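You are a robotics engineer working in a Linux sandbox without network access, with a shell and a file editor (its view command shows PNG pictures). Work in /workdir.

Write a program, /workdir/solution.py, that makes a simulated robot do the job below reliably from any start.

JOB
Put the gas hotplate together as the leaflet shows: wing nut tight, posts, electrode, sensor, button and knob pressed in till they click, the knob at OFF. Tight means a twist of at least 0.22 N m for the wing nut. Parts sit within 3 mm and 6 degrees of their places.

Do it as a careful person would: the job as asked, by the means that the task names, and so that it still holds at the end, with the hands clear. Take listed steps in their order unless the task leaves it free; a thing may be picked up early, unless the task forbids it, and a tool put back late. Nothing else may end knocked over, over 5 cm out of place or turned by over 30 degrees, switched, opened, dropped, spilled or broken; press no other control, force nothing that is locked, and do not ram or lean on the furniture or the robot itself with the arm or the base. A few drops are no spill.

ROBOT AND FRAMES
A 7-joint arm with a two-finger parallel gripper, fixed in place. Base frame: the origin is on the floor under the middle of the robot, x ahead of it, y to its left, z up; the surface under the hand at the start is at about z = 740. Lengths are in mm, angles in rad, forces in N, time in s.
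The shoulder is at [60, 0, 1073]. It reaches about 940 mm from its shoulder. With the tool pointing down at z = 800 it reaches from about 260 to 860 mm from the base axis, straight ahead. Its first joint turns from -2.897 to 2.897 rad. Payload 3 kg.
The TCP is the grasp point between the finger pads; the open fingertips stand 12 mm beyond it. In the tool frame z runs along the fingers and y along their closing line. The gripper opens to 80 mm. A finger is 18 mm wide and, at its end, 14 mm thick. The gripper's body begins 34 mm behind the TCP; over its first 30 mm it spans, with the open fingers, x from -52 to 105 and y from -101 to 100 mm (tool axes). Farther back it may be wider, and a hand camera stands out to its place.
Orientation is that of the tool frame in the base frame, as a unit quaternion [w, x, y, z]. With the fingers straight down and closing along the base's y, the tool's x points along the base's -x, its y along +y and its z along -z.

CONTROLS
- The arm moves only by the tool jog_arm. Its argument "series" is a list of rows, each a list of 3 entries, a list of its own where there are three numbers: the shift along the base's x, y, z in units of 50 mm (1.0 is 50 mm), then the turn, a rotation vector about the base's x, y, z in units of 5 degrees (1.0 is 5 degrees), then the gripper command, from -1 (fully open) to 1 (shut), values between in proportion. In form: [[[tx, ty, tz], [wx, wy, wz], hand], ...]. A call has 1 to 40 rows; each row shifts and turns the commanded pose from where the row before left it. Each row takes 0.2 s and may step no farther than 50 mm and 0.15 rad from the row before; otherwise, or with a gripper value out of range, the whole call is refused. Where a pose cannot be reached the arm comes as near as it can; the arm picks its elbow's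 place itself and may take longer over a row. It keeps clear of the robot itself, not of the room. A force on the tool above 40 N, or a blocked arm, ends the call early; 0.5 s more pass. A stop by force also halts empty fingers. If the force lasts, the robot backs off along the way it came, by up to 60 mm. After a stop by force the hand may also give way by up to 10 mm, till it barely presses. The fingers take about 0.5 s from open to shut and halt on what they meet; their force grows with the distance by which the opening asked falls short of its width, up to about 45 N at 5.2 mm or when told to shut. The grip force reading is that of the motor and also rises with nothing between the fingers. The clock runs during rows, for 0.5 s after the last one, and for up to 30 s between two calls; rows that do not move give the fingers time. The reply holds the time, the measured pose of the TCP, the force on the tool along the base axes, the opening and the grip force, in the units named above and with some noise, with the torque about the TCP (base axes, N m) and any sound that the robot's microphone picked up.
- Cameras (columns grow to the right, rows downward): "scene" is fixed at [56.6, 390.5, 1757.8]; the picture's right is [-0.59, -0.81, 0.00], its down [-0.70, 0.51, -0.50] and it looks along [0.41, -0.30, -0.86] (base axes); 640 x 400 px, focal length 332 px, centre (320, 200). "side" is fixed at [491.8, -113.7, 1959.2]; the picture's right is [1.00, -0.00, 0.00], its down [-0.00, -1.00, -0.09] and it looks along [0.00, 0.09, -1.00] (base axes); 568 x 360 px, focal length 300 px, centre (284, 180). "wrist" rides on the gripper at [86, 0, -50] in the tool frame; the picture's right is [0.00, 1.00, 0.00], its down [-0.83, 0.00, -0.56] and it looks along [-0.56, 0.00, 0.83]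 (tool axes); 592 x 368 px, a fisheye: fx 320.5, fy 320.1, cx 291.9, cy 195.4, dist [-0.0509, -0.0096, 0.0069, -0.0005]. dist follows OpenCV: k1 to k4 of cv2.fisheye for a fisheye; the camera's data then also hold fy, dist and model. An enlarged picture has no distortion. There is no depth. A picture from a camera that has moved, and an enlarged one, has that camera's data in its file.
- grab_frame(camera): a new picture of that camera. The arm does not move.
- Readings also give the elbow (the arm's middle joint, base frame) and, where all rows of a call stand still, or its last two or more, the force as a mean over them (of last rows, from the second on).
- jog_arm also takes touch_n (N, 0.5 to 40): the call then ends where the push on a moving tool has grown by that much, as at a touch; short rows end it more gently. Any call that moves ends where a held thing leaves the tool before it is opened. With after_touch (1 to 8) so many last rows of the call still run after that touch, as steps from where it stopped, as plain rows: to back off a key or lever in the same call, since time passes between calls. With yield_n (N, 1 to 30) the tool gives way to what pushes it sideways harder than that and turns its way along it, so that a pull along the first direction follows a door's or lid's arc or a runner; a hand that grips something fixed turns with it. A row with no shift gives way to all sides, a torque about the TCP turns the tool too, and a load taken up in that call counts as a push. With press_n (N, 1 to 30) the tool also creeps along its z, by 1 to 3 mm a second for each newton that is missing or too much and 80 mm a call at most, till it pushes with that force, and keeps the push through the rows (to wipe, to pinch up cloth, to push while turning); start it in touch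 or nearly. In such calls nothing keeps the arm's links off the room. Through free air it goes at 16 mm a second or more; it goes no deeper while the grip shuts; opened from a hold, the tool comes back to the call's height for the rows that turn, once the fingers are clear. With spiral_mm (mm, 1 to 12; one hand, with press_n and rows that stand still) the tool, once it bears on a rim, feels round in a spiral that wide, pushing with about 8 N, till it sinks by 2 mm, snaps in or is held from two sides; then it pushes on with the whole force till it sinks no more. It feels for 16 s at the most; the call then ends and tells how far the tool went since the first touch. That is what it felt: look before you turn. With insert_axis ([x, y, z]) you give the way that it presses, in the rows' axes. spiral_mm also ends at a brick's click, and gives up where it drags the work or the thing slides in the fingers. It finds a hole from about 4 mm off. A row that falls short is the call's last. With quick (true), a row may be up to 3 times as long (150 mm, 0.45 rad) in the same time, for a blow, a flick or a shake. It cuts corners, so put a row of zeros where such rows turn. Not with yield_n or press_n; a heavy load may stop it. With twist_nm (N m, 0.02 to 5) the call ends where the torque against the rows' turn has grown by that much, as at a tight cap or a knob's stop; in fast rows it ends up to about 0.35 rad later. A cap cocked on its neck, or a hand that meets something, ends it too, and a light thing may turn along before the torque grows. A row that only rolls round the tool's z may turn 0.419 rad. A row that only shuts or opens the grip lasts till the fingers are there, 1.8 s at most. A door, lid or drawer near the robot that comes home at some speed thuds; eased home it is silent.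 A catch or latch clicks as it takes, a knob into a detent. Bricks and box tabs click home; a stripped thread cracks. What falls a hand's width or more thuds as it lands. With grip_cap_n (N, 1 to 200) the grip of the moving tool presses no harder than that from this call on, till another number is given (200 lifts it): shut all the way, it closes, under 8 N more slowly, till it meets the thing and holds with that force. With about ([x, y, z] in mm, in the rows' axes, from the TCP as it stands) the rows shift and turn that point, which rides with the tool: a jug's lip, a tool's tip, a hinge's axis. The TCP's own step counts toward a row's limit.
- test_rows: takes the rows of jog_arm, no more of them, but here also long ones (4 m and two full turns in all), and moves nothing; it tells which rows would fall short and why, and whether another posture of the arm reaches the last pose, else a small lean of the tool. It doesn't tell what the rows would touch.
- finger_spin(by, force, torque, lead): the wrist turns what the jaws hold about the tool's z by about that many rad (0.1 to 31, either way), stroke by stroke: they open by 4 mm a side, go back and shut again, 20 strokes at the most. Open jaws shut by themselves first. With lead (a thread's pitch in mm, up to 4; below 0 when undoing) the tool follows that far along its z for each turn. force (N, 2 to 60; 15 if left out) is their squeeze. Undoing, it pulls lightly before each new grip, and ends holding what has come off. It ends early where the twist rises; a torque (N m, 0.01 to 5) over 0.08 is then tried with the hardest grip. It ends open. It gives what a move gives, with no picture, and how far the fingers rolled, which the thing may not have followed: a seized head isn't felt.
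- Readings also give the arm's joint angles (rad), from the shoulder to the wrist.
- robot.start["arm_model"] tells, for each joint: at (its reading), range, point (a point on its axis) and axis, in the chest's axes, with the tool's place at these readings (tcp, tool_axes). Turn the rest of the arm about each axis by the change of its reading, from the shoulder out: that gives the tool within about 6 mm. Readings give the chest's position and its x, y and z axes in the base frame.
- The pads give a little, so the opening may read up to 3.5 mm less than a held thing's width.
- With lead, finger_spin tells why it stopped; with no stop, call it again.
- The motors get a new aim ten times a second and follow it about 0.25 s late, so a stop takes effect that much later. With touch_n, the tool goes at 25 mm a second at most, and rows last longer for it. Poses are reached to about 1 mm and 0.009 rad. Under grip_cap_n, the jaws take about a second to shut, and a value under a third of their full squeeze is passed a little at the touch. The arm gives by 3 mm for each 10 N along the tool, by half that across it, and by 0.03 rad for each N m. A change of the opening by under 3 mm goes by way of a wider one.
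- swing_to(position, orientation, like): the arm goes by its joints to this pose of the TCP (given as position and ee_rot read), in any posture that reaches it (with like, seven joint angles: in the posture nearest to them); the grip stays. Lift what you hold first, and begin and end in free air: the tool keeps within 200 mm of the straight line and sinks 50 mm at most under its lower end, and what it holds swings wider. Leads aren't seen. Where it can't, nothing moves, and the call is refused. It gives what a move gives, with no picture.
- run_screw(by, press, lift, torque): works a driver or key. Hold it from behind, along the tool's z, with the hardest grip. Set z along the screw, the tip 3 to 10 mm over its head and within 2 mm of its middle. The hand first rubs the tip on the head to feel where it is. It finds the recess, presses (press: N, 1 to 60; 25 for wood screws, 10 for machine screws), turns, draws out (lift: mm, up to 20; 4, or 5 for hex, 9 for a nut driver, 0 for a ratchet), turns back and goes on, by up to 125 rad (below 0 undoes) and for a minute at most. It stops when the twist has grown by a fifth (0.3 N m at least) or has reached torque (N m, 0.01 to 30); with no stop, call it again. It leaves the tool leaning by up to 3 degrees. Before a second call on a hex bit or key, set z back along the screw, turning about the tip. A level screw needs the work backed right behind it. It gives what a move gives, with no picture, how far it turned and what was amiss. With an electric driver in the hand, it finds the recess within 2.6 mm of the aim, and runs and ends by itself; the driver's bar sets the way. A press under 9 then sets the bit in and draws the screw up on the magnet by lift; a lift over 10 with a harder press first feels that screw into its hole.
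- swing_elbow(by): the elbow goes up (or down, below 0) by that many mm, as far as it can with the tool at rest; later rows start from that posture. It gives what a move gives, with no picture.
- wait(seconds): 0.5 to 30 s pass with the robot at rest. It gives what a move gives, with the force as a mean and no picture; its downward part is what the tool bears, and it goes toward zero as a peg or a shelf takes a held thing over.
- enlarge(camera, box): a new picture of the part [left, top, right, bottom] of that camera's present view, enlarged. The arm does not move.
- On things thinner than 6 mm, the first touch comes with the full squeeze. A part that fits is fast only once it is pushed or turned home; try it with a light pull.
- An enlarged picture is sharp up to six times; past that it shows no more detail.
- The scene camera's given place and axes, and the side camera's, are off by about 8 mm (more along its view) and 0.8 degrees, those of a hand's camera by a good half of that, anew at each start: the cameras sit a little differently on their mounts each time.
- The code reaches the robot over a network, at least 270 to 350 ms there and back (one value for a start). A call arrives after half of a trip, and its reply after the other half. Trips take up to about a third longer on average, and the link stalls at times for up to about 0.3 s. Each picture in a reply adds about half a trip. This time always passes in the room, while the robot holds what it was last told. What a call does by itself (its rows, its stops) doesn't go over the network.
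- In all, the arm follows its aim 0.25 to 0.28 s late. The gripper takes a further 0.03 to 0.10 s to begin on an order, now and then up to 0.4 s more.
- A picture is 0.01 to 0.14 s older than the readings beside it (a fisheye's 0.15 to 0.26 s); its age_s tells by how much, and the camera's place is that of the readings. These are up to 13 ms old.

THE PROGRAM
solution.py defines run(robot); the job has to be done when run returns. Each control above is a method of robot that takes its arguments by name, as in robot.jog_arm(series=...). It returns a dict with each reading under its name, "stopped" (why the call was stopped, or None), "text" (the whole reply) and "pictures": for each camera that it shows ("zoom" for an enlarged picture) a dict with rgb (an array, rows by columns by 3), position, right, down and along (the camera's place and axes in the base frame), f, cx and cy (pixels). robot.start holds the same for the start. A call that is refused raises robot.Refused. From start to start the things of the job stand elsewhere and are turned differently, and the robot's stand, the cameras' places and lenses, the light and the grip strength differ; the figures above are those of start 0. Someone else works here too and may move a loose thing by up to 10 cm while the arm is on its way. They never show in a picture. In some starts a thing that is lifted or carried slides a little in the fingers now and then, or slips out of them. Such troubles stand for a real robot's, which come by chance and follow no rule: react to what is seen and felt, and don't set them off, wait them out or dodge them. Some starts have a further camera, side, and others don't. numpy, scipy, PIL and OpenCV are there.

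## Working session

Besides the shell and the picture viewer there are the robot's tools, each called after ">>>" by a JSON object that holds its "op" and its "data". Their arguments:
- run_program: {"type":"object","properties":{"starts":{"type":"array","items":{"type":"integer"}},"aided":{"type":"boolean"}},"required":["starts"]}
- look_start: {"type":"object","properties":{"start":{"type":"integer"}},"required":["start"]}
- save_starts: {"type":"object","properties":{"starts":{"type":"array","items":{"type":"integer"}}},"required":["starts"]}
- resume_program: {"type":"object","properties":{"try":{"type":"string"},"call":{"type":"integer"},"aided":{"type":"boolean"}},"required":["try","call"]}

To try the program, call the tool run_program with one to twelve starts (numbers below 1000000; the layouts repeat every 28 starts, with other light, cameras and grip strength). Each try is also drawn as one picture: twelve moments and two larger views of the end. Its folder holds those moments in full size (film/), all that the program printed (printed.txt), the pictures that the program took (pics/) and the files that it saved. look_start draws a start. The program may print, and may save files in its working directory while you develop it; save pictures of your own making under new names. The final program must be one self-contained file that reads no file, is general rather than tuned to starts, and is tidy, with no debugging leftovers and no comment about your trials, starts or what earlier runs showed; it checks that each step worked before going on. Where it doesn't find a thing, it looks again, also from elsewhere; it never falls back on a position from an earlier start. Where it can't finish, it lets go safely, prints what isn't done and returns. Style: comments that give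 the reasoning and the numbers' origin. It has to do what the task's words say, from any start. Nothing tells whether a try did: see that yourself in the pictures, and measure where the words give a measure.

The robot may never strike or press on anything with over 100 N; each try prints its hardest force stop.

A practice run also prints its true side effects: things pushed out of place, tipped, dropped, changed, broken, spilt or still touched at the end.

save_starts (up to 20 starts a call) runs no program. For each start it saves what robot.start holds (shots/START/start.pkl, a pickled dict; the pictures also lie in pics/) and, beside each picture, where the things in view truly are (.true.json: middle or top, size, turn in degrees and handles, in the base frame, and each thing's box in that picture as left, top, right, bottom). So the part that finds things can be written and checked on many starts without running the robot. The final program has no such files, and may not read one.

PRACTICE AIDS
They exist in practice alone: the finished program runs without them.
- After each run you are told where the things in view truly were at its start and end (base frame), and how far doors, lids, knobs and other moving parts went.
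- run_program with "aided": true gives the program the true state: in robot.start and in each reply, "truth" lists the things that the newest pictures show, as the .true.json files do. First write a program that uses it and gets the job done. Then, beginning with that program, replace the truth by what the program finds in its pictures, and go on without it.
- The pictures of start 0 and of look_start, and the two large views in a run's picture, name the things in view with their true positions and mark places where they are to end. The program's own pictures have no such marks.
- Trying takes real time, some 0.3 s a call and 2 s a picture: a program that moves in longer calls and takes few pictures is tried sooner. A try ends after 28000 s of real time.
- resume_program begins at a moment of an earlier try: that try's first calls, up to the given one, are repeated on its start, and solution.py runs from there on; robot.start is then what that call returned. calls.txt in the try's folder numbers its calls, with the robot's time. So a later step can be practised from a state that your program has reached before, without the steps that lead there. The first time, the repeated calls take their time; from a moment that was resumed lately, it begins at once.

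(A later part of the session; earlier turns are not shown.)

>>> {"op": "run_program", "data": {"starts": [0,1,2,5], "aided": true}}

```text
start 0: the program ran to its end; ended at 1575 s after 625 calls; force stops 0; side effects: none; picture: runs/030_start0/film.png
truly, at the start (base frame, mm): gas hotplate drum middle [583.0, -110.0, 784.0], turned -91.0 degrees; burner hub middle [386.0, 81.0, 754.0], turned -75.0 degrees; burner arm middle [395.0, -299.0, 747.0], turned 166.0 degrees; burner arm middle [626.0, -528.0, 747.0], turned 130.0 degrees; burner arm middle [798.0, -392.0, 747.0], turned -167.0 degrees; burner arm middle [352.0, -146.0, 747.0], turned 62.0 degrees; burner arm middle [587.0, -309.0, 762.0], turned -119.0 degrees; burner arm middle [736.0, -325.0, 751.0], turned 5.0 degrees; burner cover middle [393.0, 428.0, 745.0], turned -42.0 degrees; crepe plate middle [624.0, 279.0, 752.0], turned -93.0 degrees; wing nut middle [394.0, 238.0, 749.0], turned -71.0 degrees; plate post middle [565.0, -444.0, 788.0], turned -94.0 degrees; plate post middle [609.0, -448.0, 788.0], turned -94.0 degrees; plate post middle [654.0, -451.0, 788.0], turned -94.0 degrees; spark electrode middle [520.0, -441.0, 776.0], turned -94.0 degrees; flame sensor middle [475.0, -438.0, 776.0], turned -94.0 degrees
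truly, at the end (base frame, mm): gas hotplate drum middle [582.0, -109.0, 784.0], turned -90.0 degrees; burner hub middle [621.0, -109.0, 776.0], turned -90.0 degrees; burner arm middle [621.0, -46.0, 791.0], turned 90.0 degrees; burner arm middle [676.0, -77.0, 791.0], turned 30.0 degrees; burner arm middle [566.0, -77.0, 791.0], turned 150.0 degrees; burner arm middle [676.0, -140.0, 791.0], turned -30.0 degrees; burner arm middle [621.0, -172.0, 791.0], turned -90.0 degrees; burner arm middle [566.0, -141.0, 791.0], turned -150.0 degrees; burner cover middle [621.0, -109.0, 808.0], turned -100.0 degrees; crepe plate middle [629.0, 280.0, 752.0], turned -89.0 degrees; wing nut middle [621.0, -109.0, 823.0], turned -8.0 degrees; plate post middle [739.0, -109.0, 802.0], turned -94.0 degrees; plate post middle [562.0, -211.0, 802.0], turned -64.0 degrees; plate post middle [562.0, -7.0, 802.0], turned 146.0 degrees; spark electrode middle [549.0, -109.0, 796.0], turned -169.0 degrees; flame sensor middle [657.0, -171.0, 796.0], turned -34.0 degrees
 w 18.2
   [566 1464s] lower 17.0 N gap -0.2 [-0.8 -0.4  1.7] w 18.2
   [567 1466s] lower 23.0 N gap 0.9 [-2.5  1.7  7.2] w 18.2
button: the button does not click
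   [572 1476s] lower 3.0 N gap -0.4 [ 0.5 -0.2 -0.3] w 18.2
   [576 1482s] located button [-167.  173.   10.]  no truth
   [576 1482s] grasp button cost 2.9 tilt 10 open 44 
   [581 1494s] held w 17.9
   [586 1501s] in hand no truth w 17.9
   [587 1505s] lower 5.0 N gap 4.9 [-0.2 -0.1  0.2] w 17.9
   [588 1507s] lower 8.0 N gap 0.9 [-0.5 -0.8  0.9] w 17.9
   [589 1509s] heard: snap
   [589 1509s] lower 12.0 N gap 0.0 [-1.8 -3.5  1.5] w 17.9
   [593 1515s] drum [ 621.2 -109.4  739.8] 0.33
button: done
   [595 1519s] located knob [-194.  436.   18.]  no truth
   [595 1519s] grasp knob cost 2.7 tilt 10 open 60 
   [600 1534s] held w 35.8
   [604 1540s] in hand true-est [ 0.2 -0.3  0.2] yaw -92.0/-180 tilt 0/0 w 35.8
   [605 1543s] lower 5.0 N gap 9.3 [-1.2  0.2  1.3] w 35.8
   [606 1547s] heard: snap
   [606 1547s] jog_arm STOPPED stopped in row 7: it sank and bears again, or is held from two sides; the commanded pose is now the measured one
   [606 1547s] jog_arm ['position: [447.8, -84.5, 816.6]', 'wrist_force: [1.3, -0.4, -0.2]', 'mean force: [-0.98, 0.65, 2.53]', 'wrist_torque: [0.02, -0.02, 0.01]', 'width: 35.8', 'gripper_force: 45.2', 'the tool went since the first touch: [-0.5, 0.4, -8.0]', 'heard: snap', 'stopped in row 7: it sank and bears again, or is held from two sides; the commanded pose is now the measured one']
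   [610 1553s] drum [ 621.2 -109.4  739.8] 0.33
knob: done
   [612 1556s] located plate [  6. 388.  10.]  true-est [-1.   0.1 -0. ] yaw -93.0/92 tilt 0/0
   [612 1556s] grasp plate cost 0.0 tilt 30 open 52 
   [617 1568s] held w 22.0
Traceback (most recent call last):
  File "solution.py", line 1764, in achieve
    try: ok=_ach(job,name,step)
            ~~~~^^^^^^^^^^^^^^^
  File "solution.py", line 1683, in achieve
    step()
    ~~~~^^
  File "solution.py", line 1637, in fit_plate
    self.watch_plate()
    ~~~~~~~~~~~~~~~~^^
  File "solution.py", line 1759, in _wp
    r=s.hand.robot.grab_frame(camera='scene'); _p('plate',_true(PLATE,s.hand.pose@inverse(s.mover.grip)),f,r['wrist_torque'],'w',s.hand.width,[(t['centre'],t['yaw'],t['tilt']) for t in r['truth'] if 'drum' in t['name']])
                                                                                                           ~^^^^^^^^^^^^^^^^
KeyError: 'wrist_torque'

!!! GAVE UP plate
   [623 1575s] end cpu 215

start 1: the program ran to its end; ended at 1534 s after 730 calls; force stops 1, the hardest at 40 N; side effects: none; picture: runs/030_start1/film.png
truly, at the start (base frame, mm): gas hotplate drum middle [485.0, -259.0, 784.0], turned -135.0 degrees; burner hub middle [518.0, 68.0, 754.0], turned 142.0 degrees; burner arm middle [276.0, -347.0, 759.0], turned 35.0 degrees; burner arm middle [294.0, -445.0, 762.0], turned -96.0 degrees; burner arm middle [388.0, -663.0, 747.0], turned -11.0 degrees; burner arm middle [497.0, -543.0, 747.0], turned 78.0 degrees; burner arm middle [371.0, -493.0, 762.0], turned -136.0 degrees; burner arm middle [402.0, -524.0, 762.0], turned -136.0 degrees; burner cover middle [775.0, 264.0, 745.0], turned -136.0 degrees; crepe plate middle [795.0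, -31.0, 752.0], turned -142.0 degrees; wing nut middle [617.0, 115.0, 749.0], turned -153.0 degrees; plate post middle [201.0, -539.0, 788.0], turned -153.0 degrees; plate post middle [221.0, -579.0, 788.0], turned -153.0 degrees; plate post middle [242.0, -619.0, 788.0], turned -153.0 degrees; spark electrode middle [180.0, -499.0, 776.0], turned -153.0 degrees; flame sensor middle [159.0, -459.0, 776.0], turned -153.0 degrees
truly, at the end (base frame, mm): gas hotplate drum middle [485.0, -259.0, 784.0], turned -135.0 degrees; burner hub middle [513.0, -286.0, 776.0], turned 105.0 degrees; burner arm middle [558.0, -242.0, 791.0], turned 45.0 degrees; burner arm middle [317.0, -447.0, 755.0], turned -40.0 degrees; burner arm middle [598.0, -517.0, 747.0], turned -97.0 degrees; burner arm middle [570.0, -420.0, 747.0], turned 22.0 degrees; burner arm middle [468.0, -331.0, 791.0], turned -135.0 degrees; burner arm middle [529.0, -347.0, 792.0], turned -75.0 degrees; burner cover middle [513.0, -287.0, 808.0], turned 162.0 degrees; crepe plate middle [796.0, -33.0, 752.0], turned -141.0 degrees; wing nut middle [618.0, 117.0, 749.0], turned -151.0 degrees; plate post middle [596.0, -370.0, 802.0], turned -138.0 degrees; plate post middle [399.0, -317.0, 802.0], turned -33.0 degrees; plate post middle [543.0, -172.0, 802.0], turned 86.0 degrees; spark electrode middle [462.0, -235.0, 796.0], turned -110.0 degrees; flame sensor middle [494.0, -356.0, 796.0], turned -138.0 degrees
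ower 12.0 N gap 0.3 [-1.9 -3.8 -0.2] w 18.4
   [636 1357s] lower 17.0 N gap -0.6 [-4.3 -4.6  8.1] w 18.2
   [637 1359s] heard: snap
   [637 1359s] lower 23.0 N gap -8.2 [-13.9   3.3  17.6] w 18.2
   [638 1362s] jog_arm STOPPED stopped in row 1: the force on the tool passed its limit at 40 N (the readings are from after the stop); the commanded pose is now the measured one
   [641 1366s] drum [ 512.8 -286.   739.7] -45.15
button: done
   [643 1370s] located knob [-219.  429.   18.]  true-est [ 0.1 -2.6 -0. ] yaw 24.0/-68 tilt 0/0
   [643 1370s] grasp knob cost 3.3 tilt 10 open 60 
knob: the fingers missed the knob
   [654 1391s] located knob [-219.  431.   18.]  true-est [ 0.2 -2.6 -0. ] yaw 25.0/-66 tilt 0/0
   [654 1391s] grasp knob cost 3.3 tilt 10 open 60 
knob: the fingers missed the knob
   [665 1411s] located knob [-219.  433.   18.]  true-est [ 0.7 -2.4 -0. ] yaw 26.0/-65 tilt 0/0
   [665 1411s] grasp knob cost 3.3 tilt 10 open 60 
knob: the fingers missed the knob
   [676 1431s] search knob 20 0
   [678 1436s] search knob 130 1
   [680 1438s] located knob [-216.  431.   18.]  no truth
   [680 1438s] grasp knob cost 3.7 tilt 10 open 52 
knob: the fingers missed the knob
   [691 1461s] located knob [-218.  434.   18.]  no truth
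   [691 1461s] grasp knob cost 3.3 tilt 10 open 60 
knob: the fingers missed the knob
   [702 1483s] search knob 20 0
   [704 1488s] search knob 130 1
   [706 1490s] located knob [-216.  433.   18.]  no truth
   [706 1490s] grasp knob cost 3.7 tilt 10 open 60 
knob: the fingers missed the knob
!!! GAVE UP knob
   [717 1516s] located plate [ 18. 380.  10.]  true-est [ 0.3 -0.5 -0. ] yaw -142.0/40 tilt 0/0
   [717 1516s] grasp plate cost 0.0 tilt 30 open 52 
   [722 1528s] held w 22.1
Traceback (most recent call last):
  File "solution.py", line 1764, in achieve
    try: ok=_ach(job,name,step)
            ~~~~^^^^^^^^^^^^^^^
  File "solution.py", line 1683, in achieve
    step()
    ~~~~^^
  File "solution.py", line 1637, in fit_plate
    self.watch_plate()
    ~~~~~~~~~~~~~~~~^^
  File "solution.py", line 1759, in _wp
    r=s.hand.robot.grab_frame(camera='scene'); _p('plate',_true(PLATE,s.hand.pose@inverse(s.mover.grip)),f,r['wrist_torque'],'w',s.hand.width,[(t['centre'],t['yaw'],t['tilt']) for t in r['truth'] if 'drum' in t['name']])
                                                                                                           ~^^^^^^^^^^^^^^^^
KeyError: 'wrist_torque'

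!!! GAVE UP plate
   [728 1534s] end cpu 318

start 2: the program ran to its end; ended at 1255 s after 606 calls; force stops 0; side effects: none; picture: runs/030_start2/film.png
truly, at the start (base frame, mm): gas hotplate drum middle [450.0, -365.0, 784.0], turned -135.0 degrees; burner hub middle [479.0, -104.0, 754.0], turned -101.0 degrees; burner arm middle [116.0, -463.0, 747.0], turned -39.0 degrees; burner arm middle [418.0, -683.0, 747.0], turned -152.0 degrees; burner arm middle [206.0, -367.0, 747.0], turned -76.0 degrees; burner arm middle [251.0, -543.0, 762.0], turned -71.0 degrees; burner arm middle [297.0, -476.0, 752.0], turned 108.0 degrees; burner arm middle [368.0, -650.0, 762.0], turned 54.0 degrees; burner cover middle [725.0, 151.0, 745.0], turned -37.0 degrees; crepe plate middle [752.0, -141.0, 752.0], turned -137.0 degrees; wing nut middle [592.0, -45.0, 749.0], turned -102.0 degrees; plate post middle [208.0, -654.0, 788.0], turned -148.0 degrees; plate post middle [232.0, -692.0, 788.0], turned -148.0 degrees; plate post middle [256.0, -730.0, 788.0], turned -148.0 degrees; spark electrode middle [184.0, -616.0, 776.0], turned -148.0 degrees; flame sensor middle [160.0, -578.0, 776.0], turned -148.0 degrees
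truly, at the end (base frame, mm): gas hotplate drum middle [450.0, -365.0, 784.0], turned -135.0 degrees; burner hub middle [477.0, -392.0, 776.0], turned -135.0 degrees; burner arm middle [493.0, -453.0, 792.0], turned -75.0 degrees; burner arm middle [416.0, -376.0, 791.0], turned 165.0 degrees; burner arm middle [433.0, -436.0, 792.0], turned -135.0 degrees; burner arm middle [538.0, -409.0, 792.0], turned -15.0 degrees; burner arm middle [522.0, -348.0, 792.0], turned 44.0 degrees; burner arm middle [461.0, -332.0, 791.0], turned 104.0 degrees; burner cover middle [477.0, -393.0, 808.0], turned -97.0 degrees; crepe plate middle [752.0, -140.0, 752.0], turned -137.0 degrees; wing nut middle [541.0, -12.0, 749.0], turned -116.0 degrees; plate post middle [560.0, -476.0, 802.0], turned -13.0 degrees; plate post middle [363.0, -423.0, 802.0], turned -133.0 degrees; plate post middle [508.0, -278.0, 802.0], turned 92.0 degrees; spark electrode middle [426.0, -341.0, 796.0], turned 151.0 degrees; flame sensor middle [458.0, -462.0, 796.0], turned -129.0 degrees
148.0/-45 tilt 0/0
   [512 1083s] grasp post cost 2.2 tilt 10 open 42 
   [517 1094s] held w 15.5
   [522 1104s] in hand true-est [-0.3  0.6  0.1] yaw 92.0/-165 tilt 0/0 w 15.5
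   [523 1108s] heard: snap
   [523 1108s] lower 5.0 N gap 0.8 [ 0.4 -1.2 -2.5] w 15.5
   [527 1113s] drum [ 477.1 -392.1  739.4] -45.19
post: done
   [529 1116s] located button [-241.  127.   11.]  no truth
   [529 1116s] grasp button cost 4.4 tilt 10 open 44 
   [535 1129s] held w 18.0
   [540 1136s] in hand no truth w 18.0
   [541 1140s] lower 5.0 N gap 5.9 [-2.2 -0.9  0.6] w 18.0
   [542 1142s] lower 8.0 N gap 1.7 [-3.2 -3.7  0.3] w 18.0
   [543 1144s] lower 12.0 N gap 1.6 [-2.9 -2.1  1.5] w 18.0
   [544 1146s] lower 17.0 N gap 1.4 [-4.8 -0.6  5.7] w 18.0
   [545 1149s] heard: snap
   [545 1149s] lower 23.0 N gap -0.8 [ 0.9 -0.5  9.8] w 18.0
   [549 1156s] drum [ 477.1 -392.1  739.4] -45.19
button: done
   [551 1160s] located knob [-229.  377.   19.]  no truth
   [551 1160s] grasp knob cost 2.5 tilt 0 open 60 
knob: the fingers missed the knob
   [562 1180s] search knob 20 0
   [564 1182s] search knob 130 1
   [566 1185s] located knob [-230.  378.   19.]  no truth
   [566 1185s] grasp knob cost 2.4 tilt 0 open 43 
knob: the fingers missed the knob
   [577 1204s] located knob [-230.  380.   19.]  no truth
   [577 1204s] grasp knob cost 2.4 tilt 0 open 43 
   [582 1215s] held w 35.9
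   [587 1222s] in hand no truth w 35.9
   [588 1227s] heard: snap
   [588 1227s] lower 5.0 N gap 0.2 [ 0.  -1.1 -3.4] w 35.9
   [592 1234s] drum [ 477.1 -392.1  739.4] -45.19
knob: done
   [594 1237s] located plate [ 17. 373.  11.]  true-est [-1.6 -0.3  0. ] yaw -137.0/42 tilt 0/0
   [594 1237s] grasp plate cost 0.0 tilt 30 open 52 
   [599 1249s] held w 21.8
Traceback (most recent call last):
  File "solution.py", line 1764, in achieve
    try: ok=_ach(job,name,step)
            ~~~~^^^^^^^^^^^^^^^
  File "solution.py", line 1683, in achieve
    step()
    ~~~~^^
  File "solution.py", line 1637, in fit_plate
    self.watch_plate()
    ~~~~~~~~~~~~~~~~^^
  File "solution.py", line 1759, in _wp
    r=s.hand.robot.grab_frame(camera='scene'); _p('plate',_true(PLATE,s.hand.pose@inverse(s.mover.grip)),f,r['wrist_torque'],'w',s.hand.width,[(t['centre'],t['yaw'],t['tilt']) for t in r['truth'] if 'drum' in t['name']])
                                                                                                           ~^^^^^^^^^^^^^^^^
KeyError: 'wrist_torque'

!!! GAVE UP plate
   [605 1255s] end cpu 185

start 5: the program ran to its end; ended at 1178 s after 407 calls; force stops 0; side effects: none; picture: runs/030_start5/film.png
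truly, at the start (base frame, mm): gas hotplate drum middle [507.0, 379.0, 784.0], turned -45.0 degrees; burner hub middle [233.0, 434.0, 754.0], turned 100.0 degrees; burner arm middle [571.0, 84.0, 751.0], turned -13.0 degrees; burner arm middle [638.0, 187.0, 762.0], turned -47.0 degrees; burner arm middle [671.0, 217.0, 762.0], turned -47.0 degrees; burner arm middle [688.0, 273.0, 761.0], turned -35.0 degrees; burner arm middle [852.0, 322.0, 747.0], turned -88.0 degrees; burner arm middle [780.0, 375.0, 752.0], turned 51.0 degrees; burner cover middle [80.0, 646.0, 745.0], turned -41.0 degrees; crepe plate middle [296.0, 702.0, 752.0], turned -44.0 degrees; wing nut middle [166.0, 528.0, 749.0], turned 98.0 degrees; plate post middle [791.0, 112.0, 788.0], turned -40.0 degrees; plate post middle [820.0, 146.0, 788.0], turned -40.0 degrees; plate post middle [849.0, 181.0, 788.0], turned -40.0 degrees; spark electrode middle [763.0, 77.0, 776.0], turned -40.0 degrees; flame sensor middle [734.0, 43.0, 776.0], turned -40.0 degrees
truly, at the end (base frame, mm): gas hotplate drum middle [507.0, 379.0, 784.0], turned -45.0 degrees; burner hub middle [233.0, 434.0, 754.0], turned 100.0 degrees; burner arm middle [571.0, 84.0, 751.0], turned -13.0 degrees; burner arm middle [638.0, 187.0, 762.0], turned -47.0 degrees; burner arm middle [671.0, 217.0, 762.0], turned -47.0 degrees; burner arm middle [688.0, 273.0, 761.0], turned -35.0 degrees; burner arm middle [852.0, 322.0, 747.0], turned -88.0 degrees; burner arm middle [780.0, 375.0, 752.0], turned 51.0 degrees; burner cover middle [80.0, 646.0, 745.0], turned -41.0 degrees; crepe plate middle [296.0, 702.0, 752.0], turned -44.0 degrees; wing nut middle [166.0, 528.0, 749.0], turned 98.0 degrees; plate post middle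 [791.0, 112.0, 788.0], turned -40.0 degrees; plate post middle [820.0, 146.0, 788.0], turned -40.0 degrees; plate post middle [849.0, 181.0, 788.0], turned -40.0 degrees; spark electrode middle [763.0, 77.0, 776.0], turned -40.0 degrees; flame sensor middle [734.0, 43.0, 776.0], turned -40.0 degrees
 -384] tray[ -17 -230]  arm[ 149 -203]  arm[ 158 -283]  arm[ -39 -217]  arm[ -83 -227]
   [218 621s] stock flet[210 220] late[ 41 375] rack[ -28 -391] nsor[-118 -398] rode[ -73 -395] post[ -28 -391] post[  17 -388] post[  62 -384] tray[ -17 -231]  arm[ 149 -203]  arm[ 158 -283]  arm[ -82 -228]
hub: no hub is to be seen
   [240 687s] stock flet[210 220] rack[ -29 -391] nsor[-118 -398] rode[ -74 -394] post[ -29 -391] post[  16 -387] post[  61 -384] tray[  47 -235]  arm[ 150 -203]  arm[ 158 -283]  arm[  14 -216]  arm[ -38 -231]
   [260 745s] stock flet[210 220] late[ 41 375] rack[ -28 -391] nsor[-118 -398] rode[ -73 -394] post[ -28 -391] post[  16 -387] post[  61 -383] tray[ -17 -230]  arm[ 158 -282]  arm[ 149 -204]  arm[ -82 -227]
   [280 804s] stock flet[210 220] late[ 41 375] rack[ -29 -389] nsor[-118 -397] rode[ -74 -393] post[ -29 -389] post[  16 -385] post[  61 -381] tray[ -17 -231]  arm[ 159 -284]  arm[ 149 -204]  arm[  15 -218]  arm[ -83 -229]
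hub: no hub is to be seen
   [302 864s] stock flet[210 220] rack[ -29 -391] nsor[-118 -398] rode[ -74 -394] post[ -29 -391] post[  16 -387] post[  61 -383] tray[ -17 -231]  arm[ 157 -283]  arm[ 149 -203]  arm[  15 -217]  arm[ -83 -228]
   [322 922s] stock flet[210 220] rack[ -29 -391] nsor[-118 -398] rode[ -73 -394] post[ -29 -391] post[  16 -387] post[  61 -384] tray[ -17 -231]  arm[ 149 -203]  arm[ 158 -284]  arm[ -83 -227]  arm[  14 -211]
   [342 977s] stock flet[210 220] late[ 41 374] rack[ -28 -391] nsor[-118 -398] rode[ -73 -394] post[ -28 -391] post[  17 -387] post[  61 -383] tray[ -17 -231]  arm[ 157 -283]  arm[ 149 -203]  arm[ -39 -229]  arm[  15 -215]  arm[ -82 -227]
hub: no hub is to be seen
   [364 1035s] stock flet[210 220] late[ 41 375] rack[ -28 -390] nsor[-118 -397] rode[ -73 -394] post[ -28 -390] post[  16 -387] post[  61 -383] tray[ -17 -231]  arm[ 149 -203]  arm[ 158 -284]  arm[ -82 -229]  arm[ -39 -231]
   [384 1090s] stock flet[210 220] rack[ -29 -391] nsor[-119 -397] rode[ -74 -394] post[ -29 -391] post[  16 -387] post[  61 -384] tray[ -17 -230]  arm[ 149 -203]  arm[ 158 -284]
   [404 1143s] stock flet[210 220] rack[ -29 -391] nsor[-118 -398] rode[ -74 -395] post[ -29 -391] post[  16 -387] post[  61 -383] tray[ -17 -231]  arm[ 150 -203]  arm[ 159 -284]
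hub: no hub is to be seen
!!! GAVE UP hub
Not done: hub, burner arm 1, burner arm 2, burner arm 3, burner arm 4, burner arm 5, burner arm 6, cover, wing nut, electrode, sensor, post, post, post, button, knob, plate
   [407 1178s] end cpu 694
```

```bash
cd /workdir; cut -c1-170 runs/030_start0/printed.txt | grep -v "drum \[" | head -215
```

```text
   [36 64s] stock flet[204 237] late[  0 390] rack[ -55 -335] nsor[-144 -330] rode[-100 -332] post[ -55 -335] post[ -10 -338] post[  35 -340] tray[ -25 -210] hub[-237  18
survey: done
   [38 97s] located hub [-237.  189.   28.]  true-est [ 0.1  0.7 -0. ] yaw -75.0/45 tilt 0/0
   [38 97s] grasp hub cost 9.8 tilt 0 open 80 
   [43 111s] held w 58.2
   [48 119s] in hand true-est [ 0.1  0.5 -0.3] yaw -90.0/30 tilt 0/0 w 58.2
   [49 125s] lower 4.0 N gap 7.2 [-0.5  0.2 -1.8] w 58.2
   [51 128s] lower 4.0 N gap 7.5 [ 0.5  0.2 -1.9] w 58.2
   [53 131s] lower 4.0 N gap 7.9 [ 0.5  0.  -1.3] w 58.2
hub: the hub does not go onto the hexagon
   [59 143s] lower 3.0 N gap 0.4 [ 0.3 -0.4 -1.5] w 58.2
   [63 150s] located hub [-236.  188.   28.]  true-est [-0.1  0.8  0. ] yaw -75.0/45 tilt 0/0
   [63 150s] grasp hub cost 9.7 tilt 0 open 80 
   [68 163s] held w 58.0
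   [73 170s] in hand true-est [ 0.5  0.5 -1.2] yaw -91.0/29 tilt 0/0 w 58.0
   [74 176s] lower 4.0 N gap -0.6 [-0.2 -0.1 -2.1] w 58.0
hub: done
   [81 188s] located burner arm [-265.  -40.    7.] roll 270 flat True true-est [ 0.7 -0.8 -0. ] yaw 62.0/62 tilt 90/90
   [81 188s] plan stand
   [81 188s] grasp burner arm cost 5.9 tilt 45 open 38 
   [87 204s] held w 12.1
   [93 216s] in hand true-est [-0.4 -0.7  0.5] yaw 65.0/23 tilt 90/90 w 12.1
   [94 220s] lower 1.5 N gap -1.4 [-0.4  0.1 -0.1] w 12.1
   [96 223s] plan seat
   [96 223s] grasp burner arm cost 3.1 tilt 75 open 39 
   [104 241s] held w 13.2
   [109 252s] in hand true-est [ 0.5 -0.4  0.8] yaw -30.0/-30 tilt 0/0 w 13.1
   [110 255s] lower 4.0 N gap 8.1 [-0.2  0.3  0.6] w 13.1
   [111 257s] lower 7.0 N gap 7.6 [-1.7  1.6  0.8] w 13.1
   [112 259s] lower 10.0 N gap 0.0 [-3.5  1.5  1.3] w 13.1
burner arm 1: done
   [120 273s] located burner arm [-225. -185.    7.] roll 270 flat True true-est [ 1.5 -0.3 -0. ] yaw 166.0/166 tilt 90/90
   [120 273s] plan stand
   [120 273s] grasp burner arm cost 3.1 tilt 0 open 38 
   [125 289s] held w 12.1
   [130 301s] in hand true-est [-0.7 -0.5 -1.5] yaw 135.0/123 tilt 90/90 w 12.1
   [131 304s] lower 1.5 N gap 0.6 [ 0.9 -0.2  0.8] w 12.1
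   [133 308s] plan seat
   [133 308s] grasp burner arm cost 2.4 tilt 75 open 39 
   [141 327s] held w 13.3
   [145 336s] in hand true-est [ 0.2 -1.8 -0.5] yaw 90.0/90 tilt 0/0 w 13.2
   [146 340s] lower 4.0 N gap 1.3 [-0.6  0.1  0. ] w 13.2
burner arm 2: done
   [154 354s] located burner arm [ -33. -199.   28.] roll 0 flat False true-est [-0.1 -0.4 -0.1] yaw -119.0/-119 tilt 0/0
   [154 354s] plan seat
   [154 354s] grasp burner arm cost 0.6 tilt 12 open 39 
   [159 364s] held w 13.0
   [164 371s] in hand true-est [-0.5  0.4 -2.8] yaw -91.0/-91 tilt 0/0 w 13.0
   [165 374s] lower 4.0 N gap 11.8 [ 0.3 -0.1 -0.1] w 13.0
   [166 376s] lower 7.0 N gap 3.4 [-0.1 -0.4  1. ] w 13.0
   [167 378s] lower 10.0 N gap 3.4 [-0.3  0.1  1.3] w 13.0
burner arm 3: the spigot does not go into the hub
   [172 387s] lower 3.0 N gap 3.5 [-0.8 -0.2  0.7] w 13.0
   [178 397s] located burner arm [ -33. -199.   28.] roll 0 flat False true-est [-0.4 -0.6 -0. ] yaw -119.0/-119 tilt 0/0
   [178 397s] plan seat
   [178 397s] grasp burner arm cost 0.7 tilt 12 open 39 
   [183 408s] held w 13.2
   [188 415s] in hand true-est [0.  0.2 0.4] yaw -91.0/-91 tilt 0/0 w 13.2
   [189 419s] lower 4.0 N gap 0.4 [-0.5 -0.2  1. ] w 13.2
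burner arm 3: done
   [197 431s] located burner arm [ 117. -213.   17.] roll 0 flat False true-est [-0.2 -0.6 -0. ] yaw 5.0/5 tilt 12/12
   [197 431s] plan seat
   [197 431s] grasp burner arm cost 3.3 tilt 0 open 39 
   [202 443s] held w 12.8
burner arm 4: the part slipped out of the fingers
   [210 457s] located burner arm [  11. -415.    7.] roll 270 flat True true-est [ 0.6  0.8 -0. ] yaw 130.0/130 tilt 90/90
   [210 457s] plan stand
   [210 457s] grasp burner arm cost 8.8 tilt 0 open 38 
   [216 474s] held w 12.1
   [223 490s] in hand true-est [-0.5 -0.3 -0.7] yaw 91.0/61 tilt 90/90 w 12.1
   [224 493s] lower 1.5 N gap -0.6 [-0.5 -0.3  0.7] w 12.1
   [226 497s] plan seat
   [226 497s] grasp burner arm cost 3.1 tilt 75 open 39 
   [234 516s] held w 12.8
   [239 525s] in hand true-est [1.  0.2 0.7] yaw 30.0/29 tilt 0/0 w 12.8
   [240 529s] lower 4.0 N gap -0.3 [-0.9  0.3  0. ] w 12.8
burner arm 4: done
   [248 544s] located burner arm [ 178. -276.    7.] roll 270 flat True true-est [-0.7  1.   0. ] yaw -167.0/-166 tilt 90/90
   [248 544s] plan bed
   [248 544s] grasp burner arm cost 8.2 tilt 35 open 38 
   [255 565s] held w 12.4
   [260 574s] in hand true-est [-0.1 -0.2 -0.7] yaw -53.0/-52 tilt 90/90 w 12.4
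   [261 578s] lower 1.5 N gap 1.5 [0.  0.3 0.3] w 12.4
   [267 588s] located burner arm [  1. 388.  21.] roll 270 flat True true-est [ 0.3  0.7 -1. ] yaw -53.0/-52 tilt 90/90
   [267 588s] plan stand
   [267 588s] grasp burner arm cost 3.1 tilt 12 open 38 
burner arm 5: the burner arm has been moved
   [276 609s] located burner arm [  1. 388.  21.] roll 270 flat True true-est [ 0.3  0.5 -1. ] yaw -53.0/-52 tilt 90/90
   [276 609s] plan stand
   [276 609s] grasp burner arm cost 3.1 tilt 12 open 38 
   [280 624s] held w 11.9
   [285 634s] in hand true-est [ 0.2  0.8 -0.5] yaw -115.0/-59 tilt 90/90 w 11.9
   [286 638s] lower 1.5 N gap -0.9 [0.1 0.4 0.8] w 11.9
   [288 641s] plan seat
   [288 641s] grasp burner arm cost 3.2 tilt 75 open 39 
   [296 660s] held w 12.9
   [300 669s] in hand true-est [-1.3  0.5  0.4] yaw 149.0/150 tilt 0/0 w 12.8
   [301 672s] lower 4.0 N gap 0.9 [ 0.6 -0.1 -0.1] w 12.8
burner arm 5: done
   [325 711s] stock flet[204 237] late[  0 390] rack[ -54 -335] nsor[-144 -330] rode[ -99 -332] post[ -54 -335] post[  -9 -337] post[  36 -340] tray[ -25 -210] over[-233 
   [329 736s] located burner arm [ 116. -204.   13.] roll 90 flat False true-est [-1.1  0.8  0.8] yaw 11.0/12 tilt 88/90
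   [329 736s] plan bed
   [329 736s] grasp burner arm cost 8.1 tilt 2 open 54 ('askew', (array([ 26.6,  -5.8, -11.4,  -0.1,  -0. ,   4.6,  53.7,  -1. ]), np.float64(0.577726819761706), np.float
   [336 762s] held w 12.2
   [340 767s] in hand true-est [-1.  -0.3 -0.2] yaw 47.0/47 tilt 90/90 w 12.2
   [341 771s] lower 1.5 N gap 1.8 [ 0.4 -0.6 -0.1] w 12.2
   [347 781s] located burner arm [  1. 390.  21.] roll 90 flat True true-est [-1.9  0.6 -1. ] yaw 47.0/47 tilt 90/90
   [347 781s] plan stand
   [347 781s] grasp burner arm cost 5.0 tilt 12 open 38 
   [352 799s] held w 11.8
   [357 810s] in hand true-est [ 1.1  0.6 -0.5] yaw -19.0/-82 tilt 90/90 w 11.8
   [358 813s] lower 1.5 N gap -0.2 [ 0.4 -0.6  0.2] w 11.8
   [360 817s] plan seat
   [360 817s] grasp burner arm cost 3.9 tilt 65 open 39 
   [367 831s] held w 13.0
   [372 842s] in hand true-est [ 0.3  0.2 -0.2] yaw -150.0/-150 tilt 3/0 w 13.0
   [373 846s] lower 4.0 N gap 2.2 [ 0.  -0.5  0.4] w 13.0
   [374 847s] lower 7.0 N gap -0.1 [-1.1  2.   6.3] w 13.0
burner arm 6: done
   [380 861s] located cover [-233.  537.   11.]  true-est [ 0.6 -0.6 -0.5] yaw -42.0/-0 tilt 0/0
   [380 861s] grasp cover cost 0.4 tilt 0 open 80 
   [385 872s] held w 56.6
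   [389 879s] in hand true-est [ 0.1 -0.4 -0.4] yaw -102.0/-60 tilt 0/0 w 56.6
   [390 883s] lower 3.0 N gap 4.1 [ 0.4  0.  -0.8] w 56.3
cover: the cover does not go down on the arms
   [395 894s] lower 3.0 N gap 3.6 [ 0.1  0.5 -2.4] w 56.3
   [399 900s] located cover [-234.  537.   11.]  true-est [ 0.1 -0.2 -0.5] yaw -41.0/-0 tilt 0/0
   [399 900s] grasp cover cost 0.4 tilt 0 open 80 
   [404 910s] held w 56.4
   [408 917s] in hand true-est [-0.8 -0.5 -0.3] yaw -101.0/-60 tilt 0/0 w 56.4
   [409 922s] lower 3.0 N gap 0.6 [-0.1  0.8 -1.2] w 56.4
cover: done
   [413 929s] located wing nut [-230.  347.    8.]  true-est [-0.1 -0.2 -0.5] yaw -71.0/109 tilt 0/0
   [413 929s] grasp wing nut cost 1.9 tilt 0 open 43 
   [418 940s] held w 16.7
   [422 946s] in hand true-est [0.1 0.8 0.7] yaw -120.0/59 tilt 0/0 w 16.7
   [423 949s] lower 2.5 N gap 11.9 [ 0.4 -0.3 -0.2] w 16.7
   [424 1011s] finger_spin ['position: [621.2, -108.8, 835.9]', 'wrist_force: [0.1, -0.6, -0.6]', 'mean force: [-0.17, 0.01, 0.07]', 'wrist_torque: [0.02, -0.01, 0.01]', 
   [425 1073s] finger_spin ['position: [621.2, -109.4, 833.0]', 'wrist_force: [-0.7, 0.1, 0.2]', 'mean force: [0.1, 0.2, -0.03]', 'wrist_torque: [0.01, -0.02, 0.0]', 'wid
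   [426 1134s] finger_spin ['position: [621.3, -109.6, 830.3]', 'wrist_force: [0.3, -0.2, 0.2]', 'mean force: [0.05, -0.01, 0.17]', 'wrist_torque: [-0.01, -0.02, -0.01]',
   [427 1185s] finger_spin STOPPED it turns too hard, or the strokes slip, at about 0.28 N m
   [427 1185s] finger_spin ['position: [621.1, -109.6, 829.9]', 'wrist_force: [-1.0, 0.3, -0.7]', 'mean force: [0.08, -0.08, -0.14]', 'wrist_torque: [-0.01, 0.01, 0.0]', 
wing nut: done
   [431 1192s] located electrode [ -99. -332.   45.]  true-est [-0.4  0.6  0.5] yaw -94.0/-0 tilt 0/0
   [431 1192s] grasp electrode cost 3.1 tilt 0 open 38 
electrode: the electrode has been moved
   [441 1213s] located electrode [ -99. -332.   45.]  true-est [-0.3  0.3  0.5] yaw -94.0/-0 tilt 0/0
   [441 1213s] grasp electrode cost 3.1 tilt 0 open 38 
   [446 1227s] held w 11.6
   [451 1235s] in hand true-est [ 0.3  0.7 -0.3] yaw -169.0/-76 tilt 0/0 w 11.6
   [452 1240s] heard: snap
   [452 1240s] lower 5.0 N gap 0.5 [-1.3 -1.4 -0.9] w 11.6
electrode: done
   [458 1250s] located sensor [-148. -328.   40.]  true-est [-0.3  0.1  0. ] yaw -94.0/0 tilt 0/0
   [458 1250s] grasp sensor cost 2.3 tilt 0 open 37 
   [463 1265s] held w 11.0
   [468 1272s] in hand true-est [-0.7 -0.7  0.1] yaw -34.0/60 tilt 0/0 w 11.0
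   [469 1277s] heard: snap
   [469 1277s] lower 5.0 N gap 0.5 [-1.   0.1  0.8] w 11.0
sensor: done
   [475 1287s] located post [ -58. -335.   85.]  true-est [-1.4  0.4 -0. ] yaw -94.0/0 tilt 0/0
   [475 1287s] grasp post cost 2.3 tilt 0 open 42 
   [480 1298s] held w 15.3
   [485 1306s] in hand true-est [-0.9  0.2 -1.3] yaw -94.0/0 tilt 0/0 w 15.3
   [486 1311s] heard: snap
   [486 1311s] lower 5.0 N gap 0.3 [ 0.8 -0.9 -1.5] w 15.3
post: done
   [492 1320s] located post [ -13. -338.   85.]  true-est [-1.2  0.9 -0. ] yaw -94.0/0 tilt 0/0
   [492 1320s] grasp post cost 2.3 tilt 0 open 42 
   [497 1332s] held w 15.4
   [502 1339s] in hand true-est [-0.8 -0.3 -0.7] yaw -64.0/30 tilt 1/0 w 15.4
   [503 1344s] heard: snap
   [503 1344s] lower 5.0 N gap 0.2 [-1.7  0.9  0.9] w 15.4
post: done
   [509 1354s] located post [  32. -342.   85.]  true-est [-1.1 -0.1 -0. ] yaw -94.0/0 tilt 0/0
   [509 1354s] grasp post cost 2.2 tilt 10 open 42 
   [514 1364s] held w 15.6
   [519 1374s] in hand true-est [0.  0.6 0.3] yaw 146.0/-120 tilt 0/0 w 15.6
   [520 1378s] heard: snap
   [520 1378s] lower 5.0 N gap 0.3 [ 1.3 -1.1 -1.5] w 15.6
post: done
   [527 1388s] located button [-166.  173.   10.]  no truth
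   [527 1388s] grasp button cost 2.9 tilt 10 open 44 
   [532 1399s] held w 18.1
   [537 1406s] in hand no truth w 18.1
   [538 1410s] lower 5.0 N gap 6.2 [-1.  -0.6  0.4] w 18.1
   [539 1412s] lower 8.0 N gap 1.0 [-1.6 -0.9  1.3] w 18.1
   [540 1414s] lower 12.0 N gap -0.5 [-0.9 -0.1 -0.3] w 18.1
   [541 1416s] lower 17.0 N gap -0.5 [0.2 0.5 0.4] w 18.1
   [542 1419s] lower 23.0 N gap -0.5 [-2.2 -0.5  5. ] w 18.1
button: the button does not click
   [547 1429s] lower 3.0 N gap -0.3 [0.4 1.3 0.4] w 18.1
   [552 1436s] located button [-166.  173.   10.]  no truth
   [552 1436s] grasp button cost 2.9 tilt 10 open 44 
   [557 1446s] held w 18.2
   [562 1454s] in hand no truth w 18.2
   [563 1458s] lower 5.0 N gap 1.2 [-0.3 -0.6  0.5] w 18.2
   [564 1460s] lower 8.0 N gap 1.1 [-0.9 -0.7  3. ] w 18.2
   [565 1462s] lower 12.0 N gap -0.1 [-0.5  0.5  1.4] w 18.2
   [566 1464s] lower 17.0 N gap -0.2 [-0.8 -0.4  1.7] w 18.2
   [567 1466s] lower 23.0 N gap 0.9 [-2.5  1.7  7.2] w 18.2
button: the button does not click
   [572 1476s] lower 3.0 N gap -0.4 [ 0.5 -0.2 -0.3] w 18.2
   [576 1482s] located button [-167.  173.   10.]  no truth
   [576 1482s] grasp button cost 2.9 tilt 10 open 44 
   [581 1494s] held w 17.9
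   [586 1501s] in hand no truth w 17.9
   [587 1505s] lower 5.0 N gap 4.9 [-0.2 -0.1  0.2] w 17.9
   [588 1507s] lower 8.0 N gap 0.9 [-0.5 -0.8  0.9] w 17.9
   [589 1509s] heard: snap
   [589 1509s] lower 12.0 N gap 0.0 [-1.8 -3.5  1.5] w 17.9
button: done
   [595 1519s] located knob [-194.  436.   18.]  no truth
   [595 1519s] grasp knob cost 2.7 tilt 10 open 60 
   [600 1534s] held w 35.8
```

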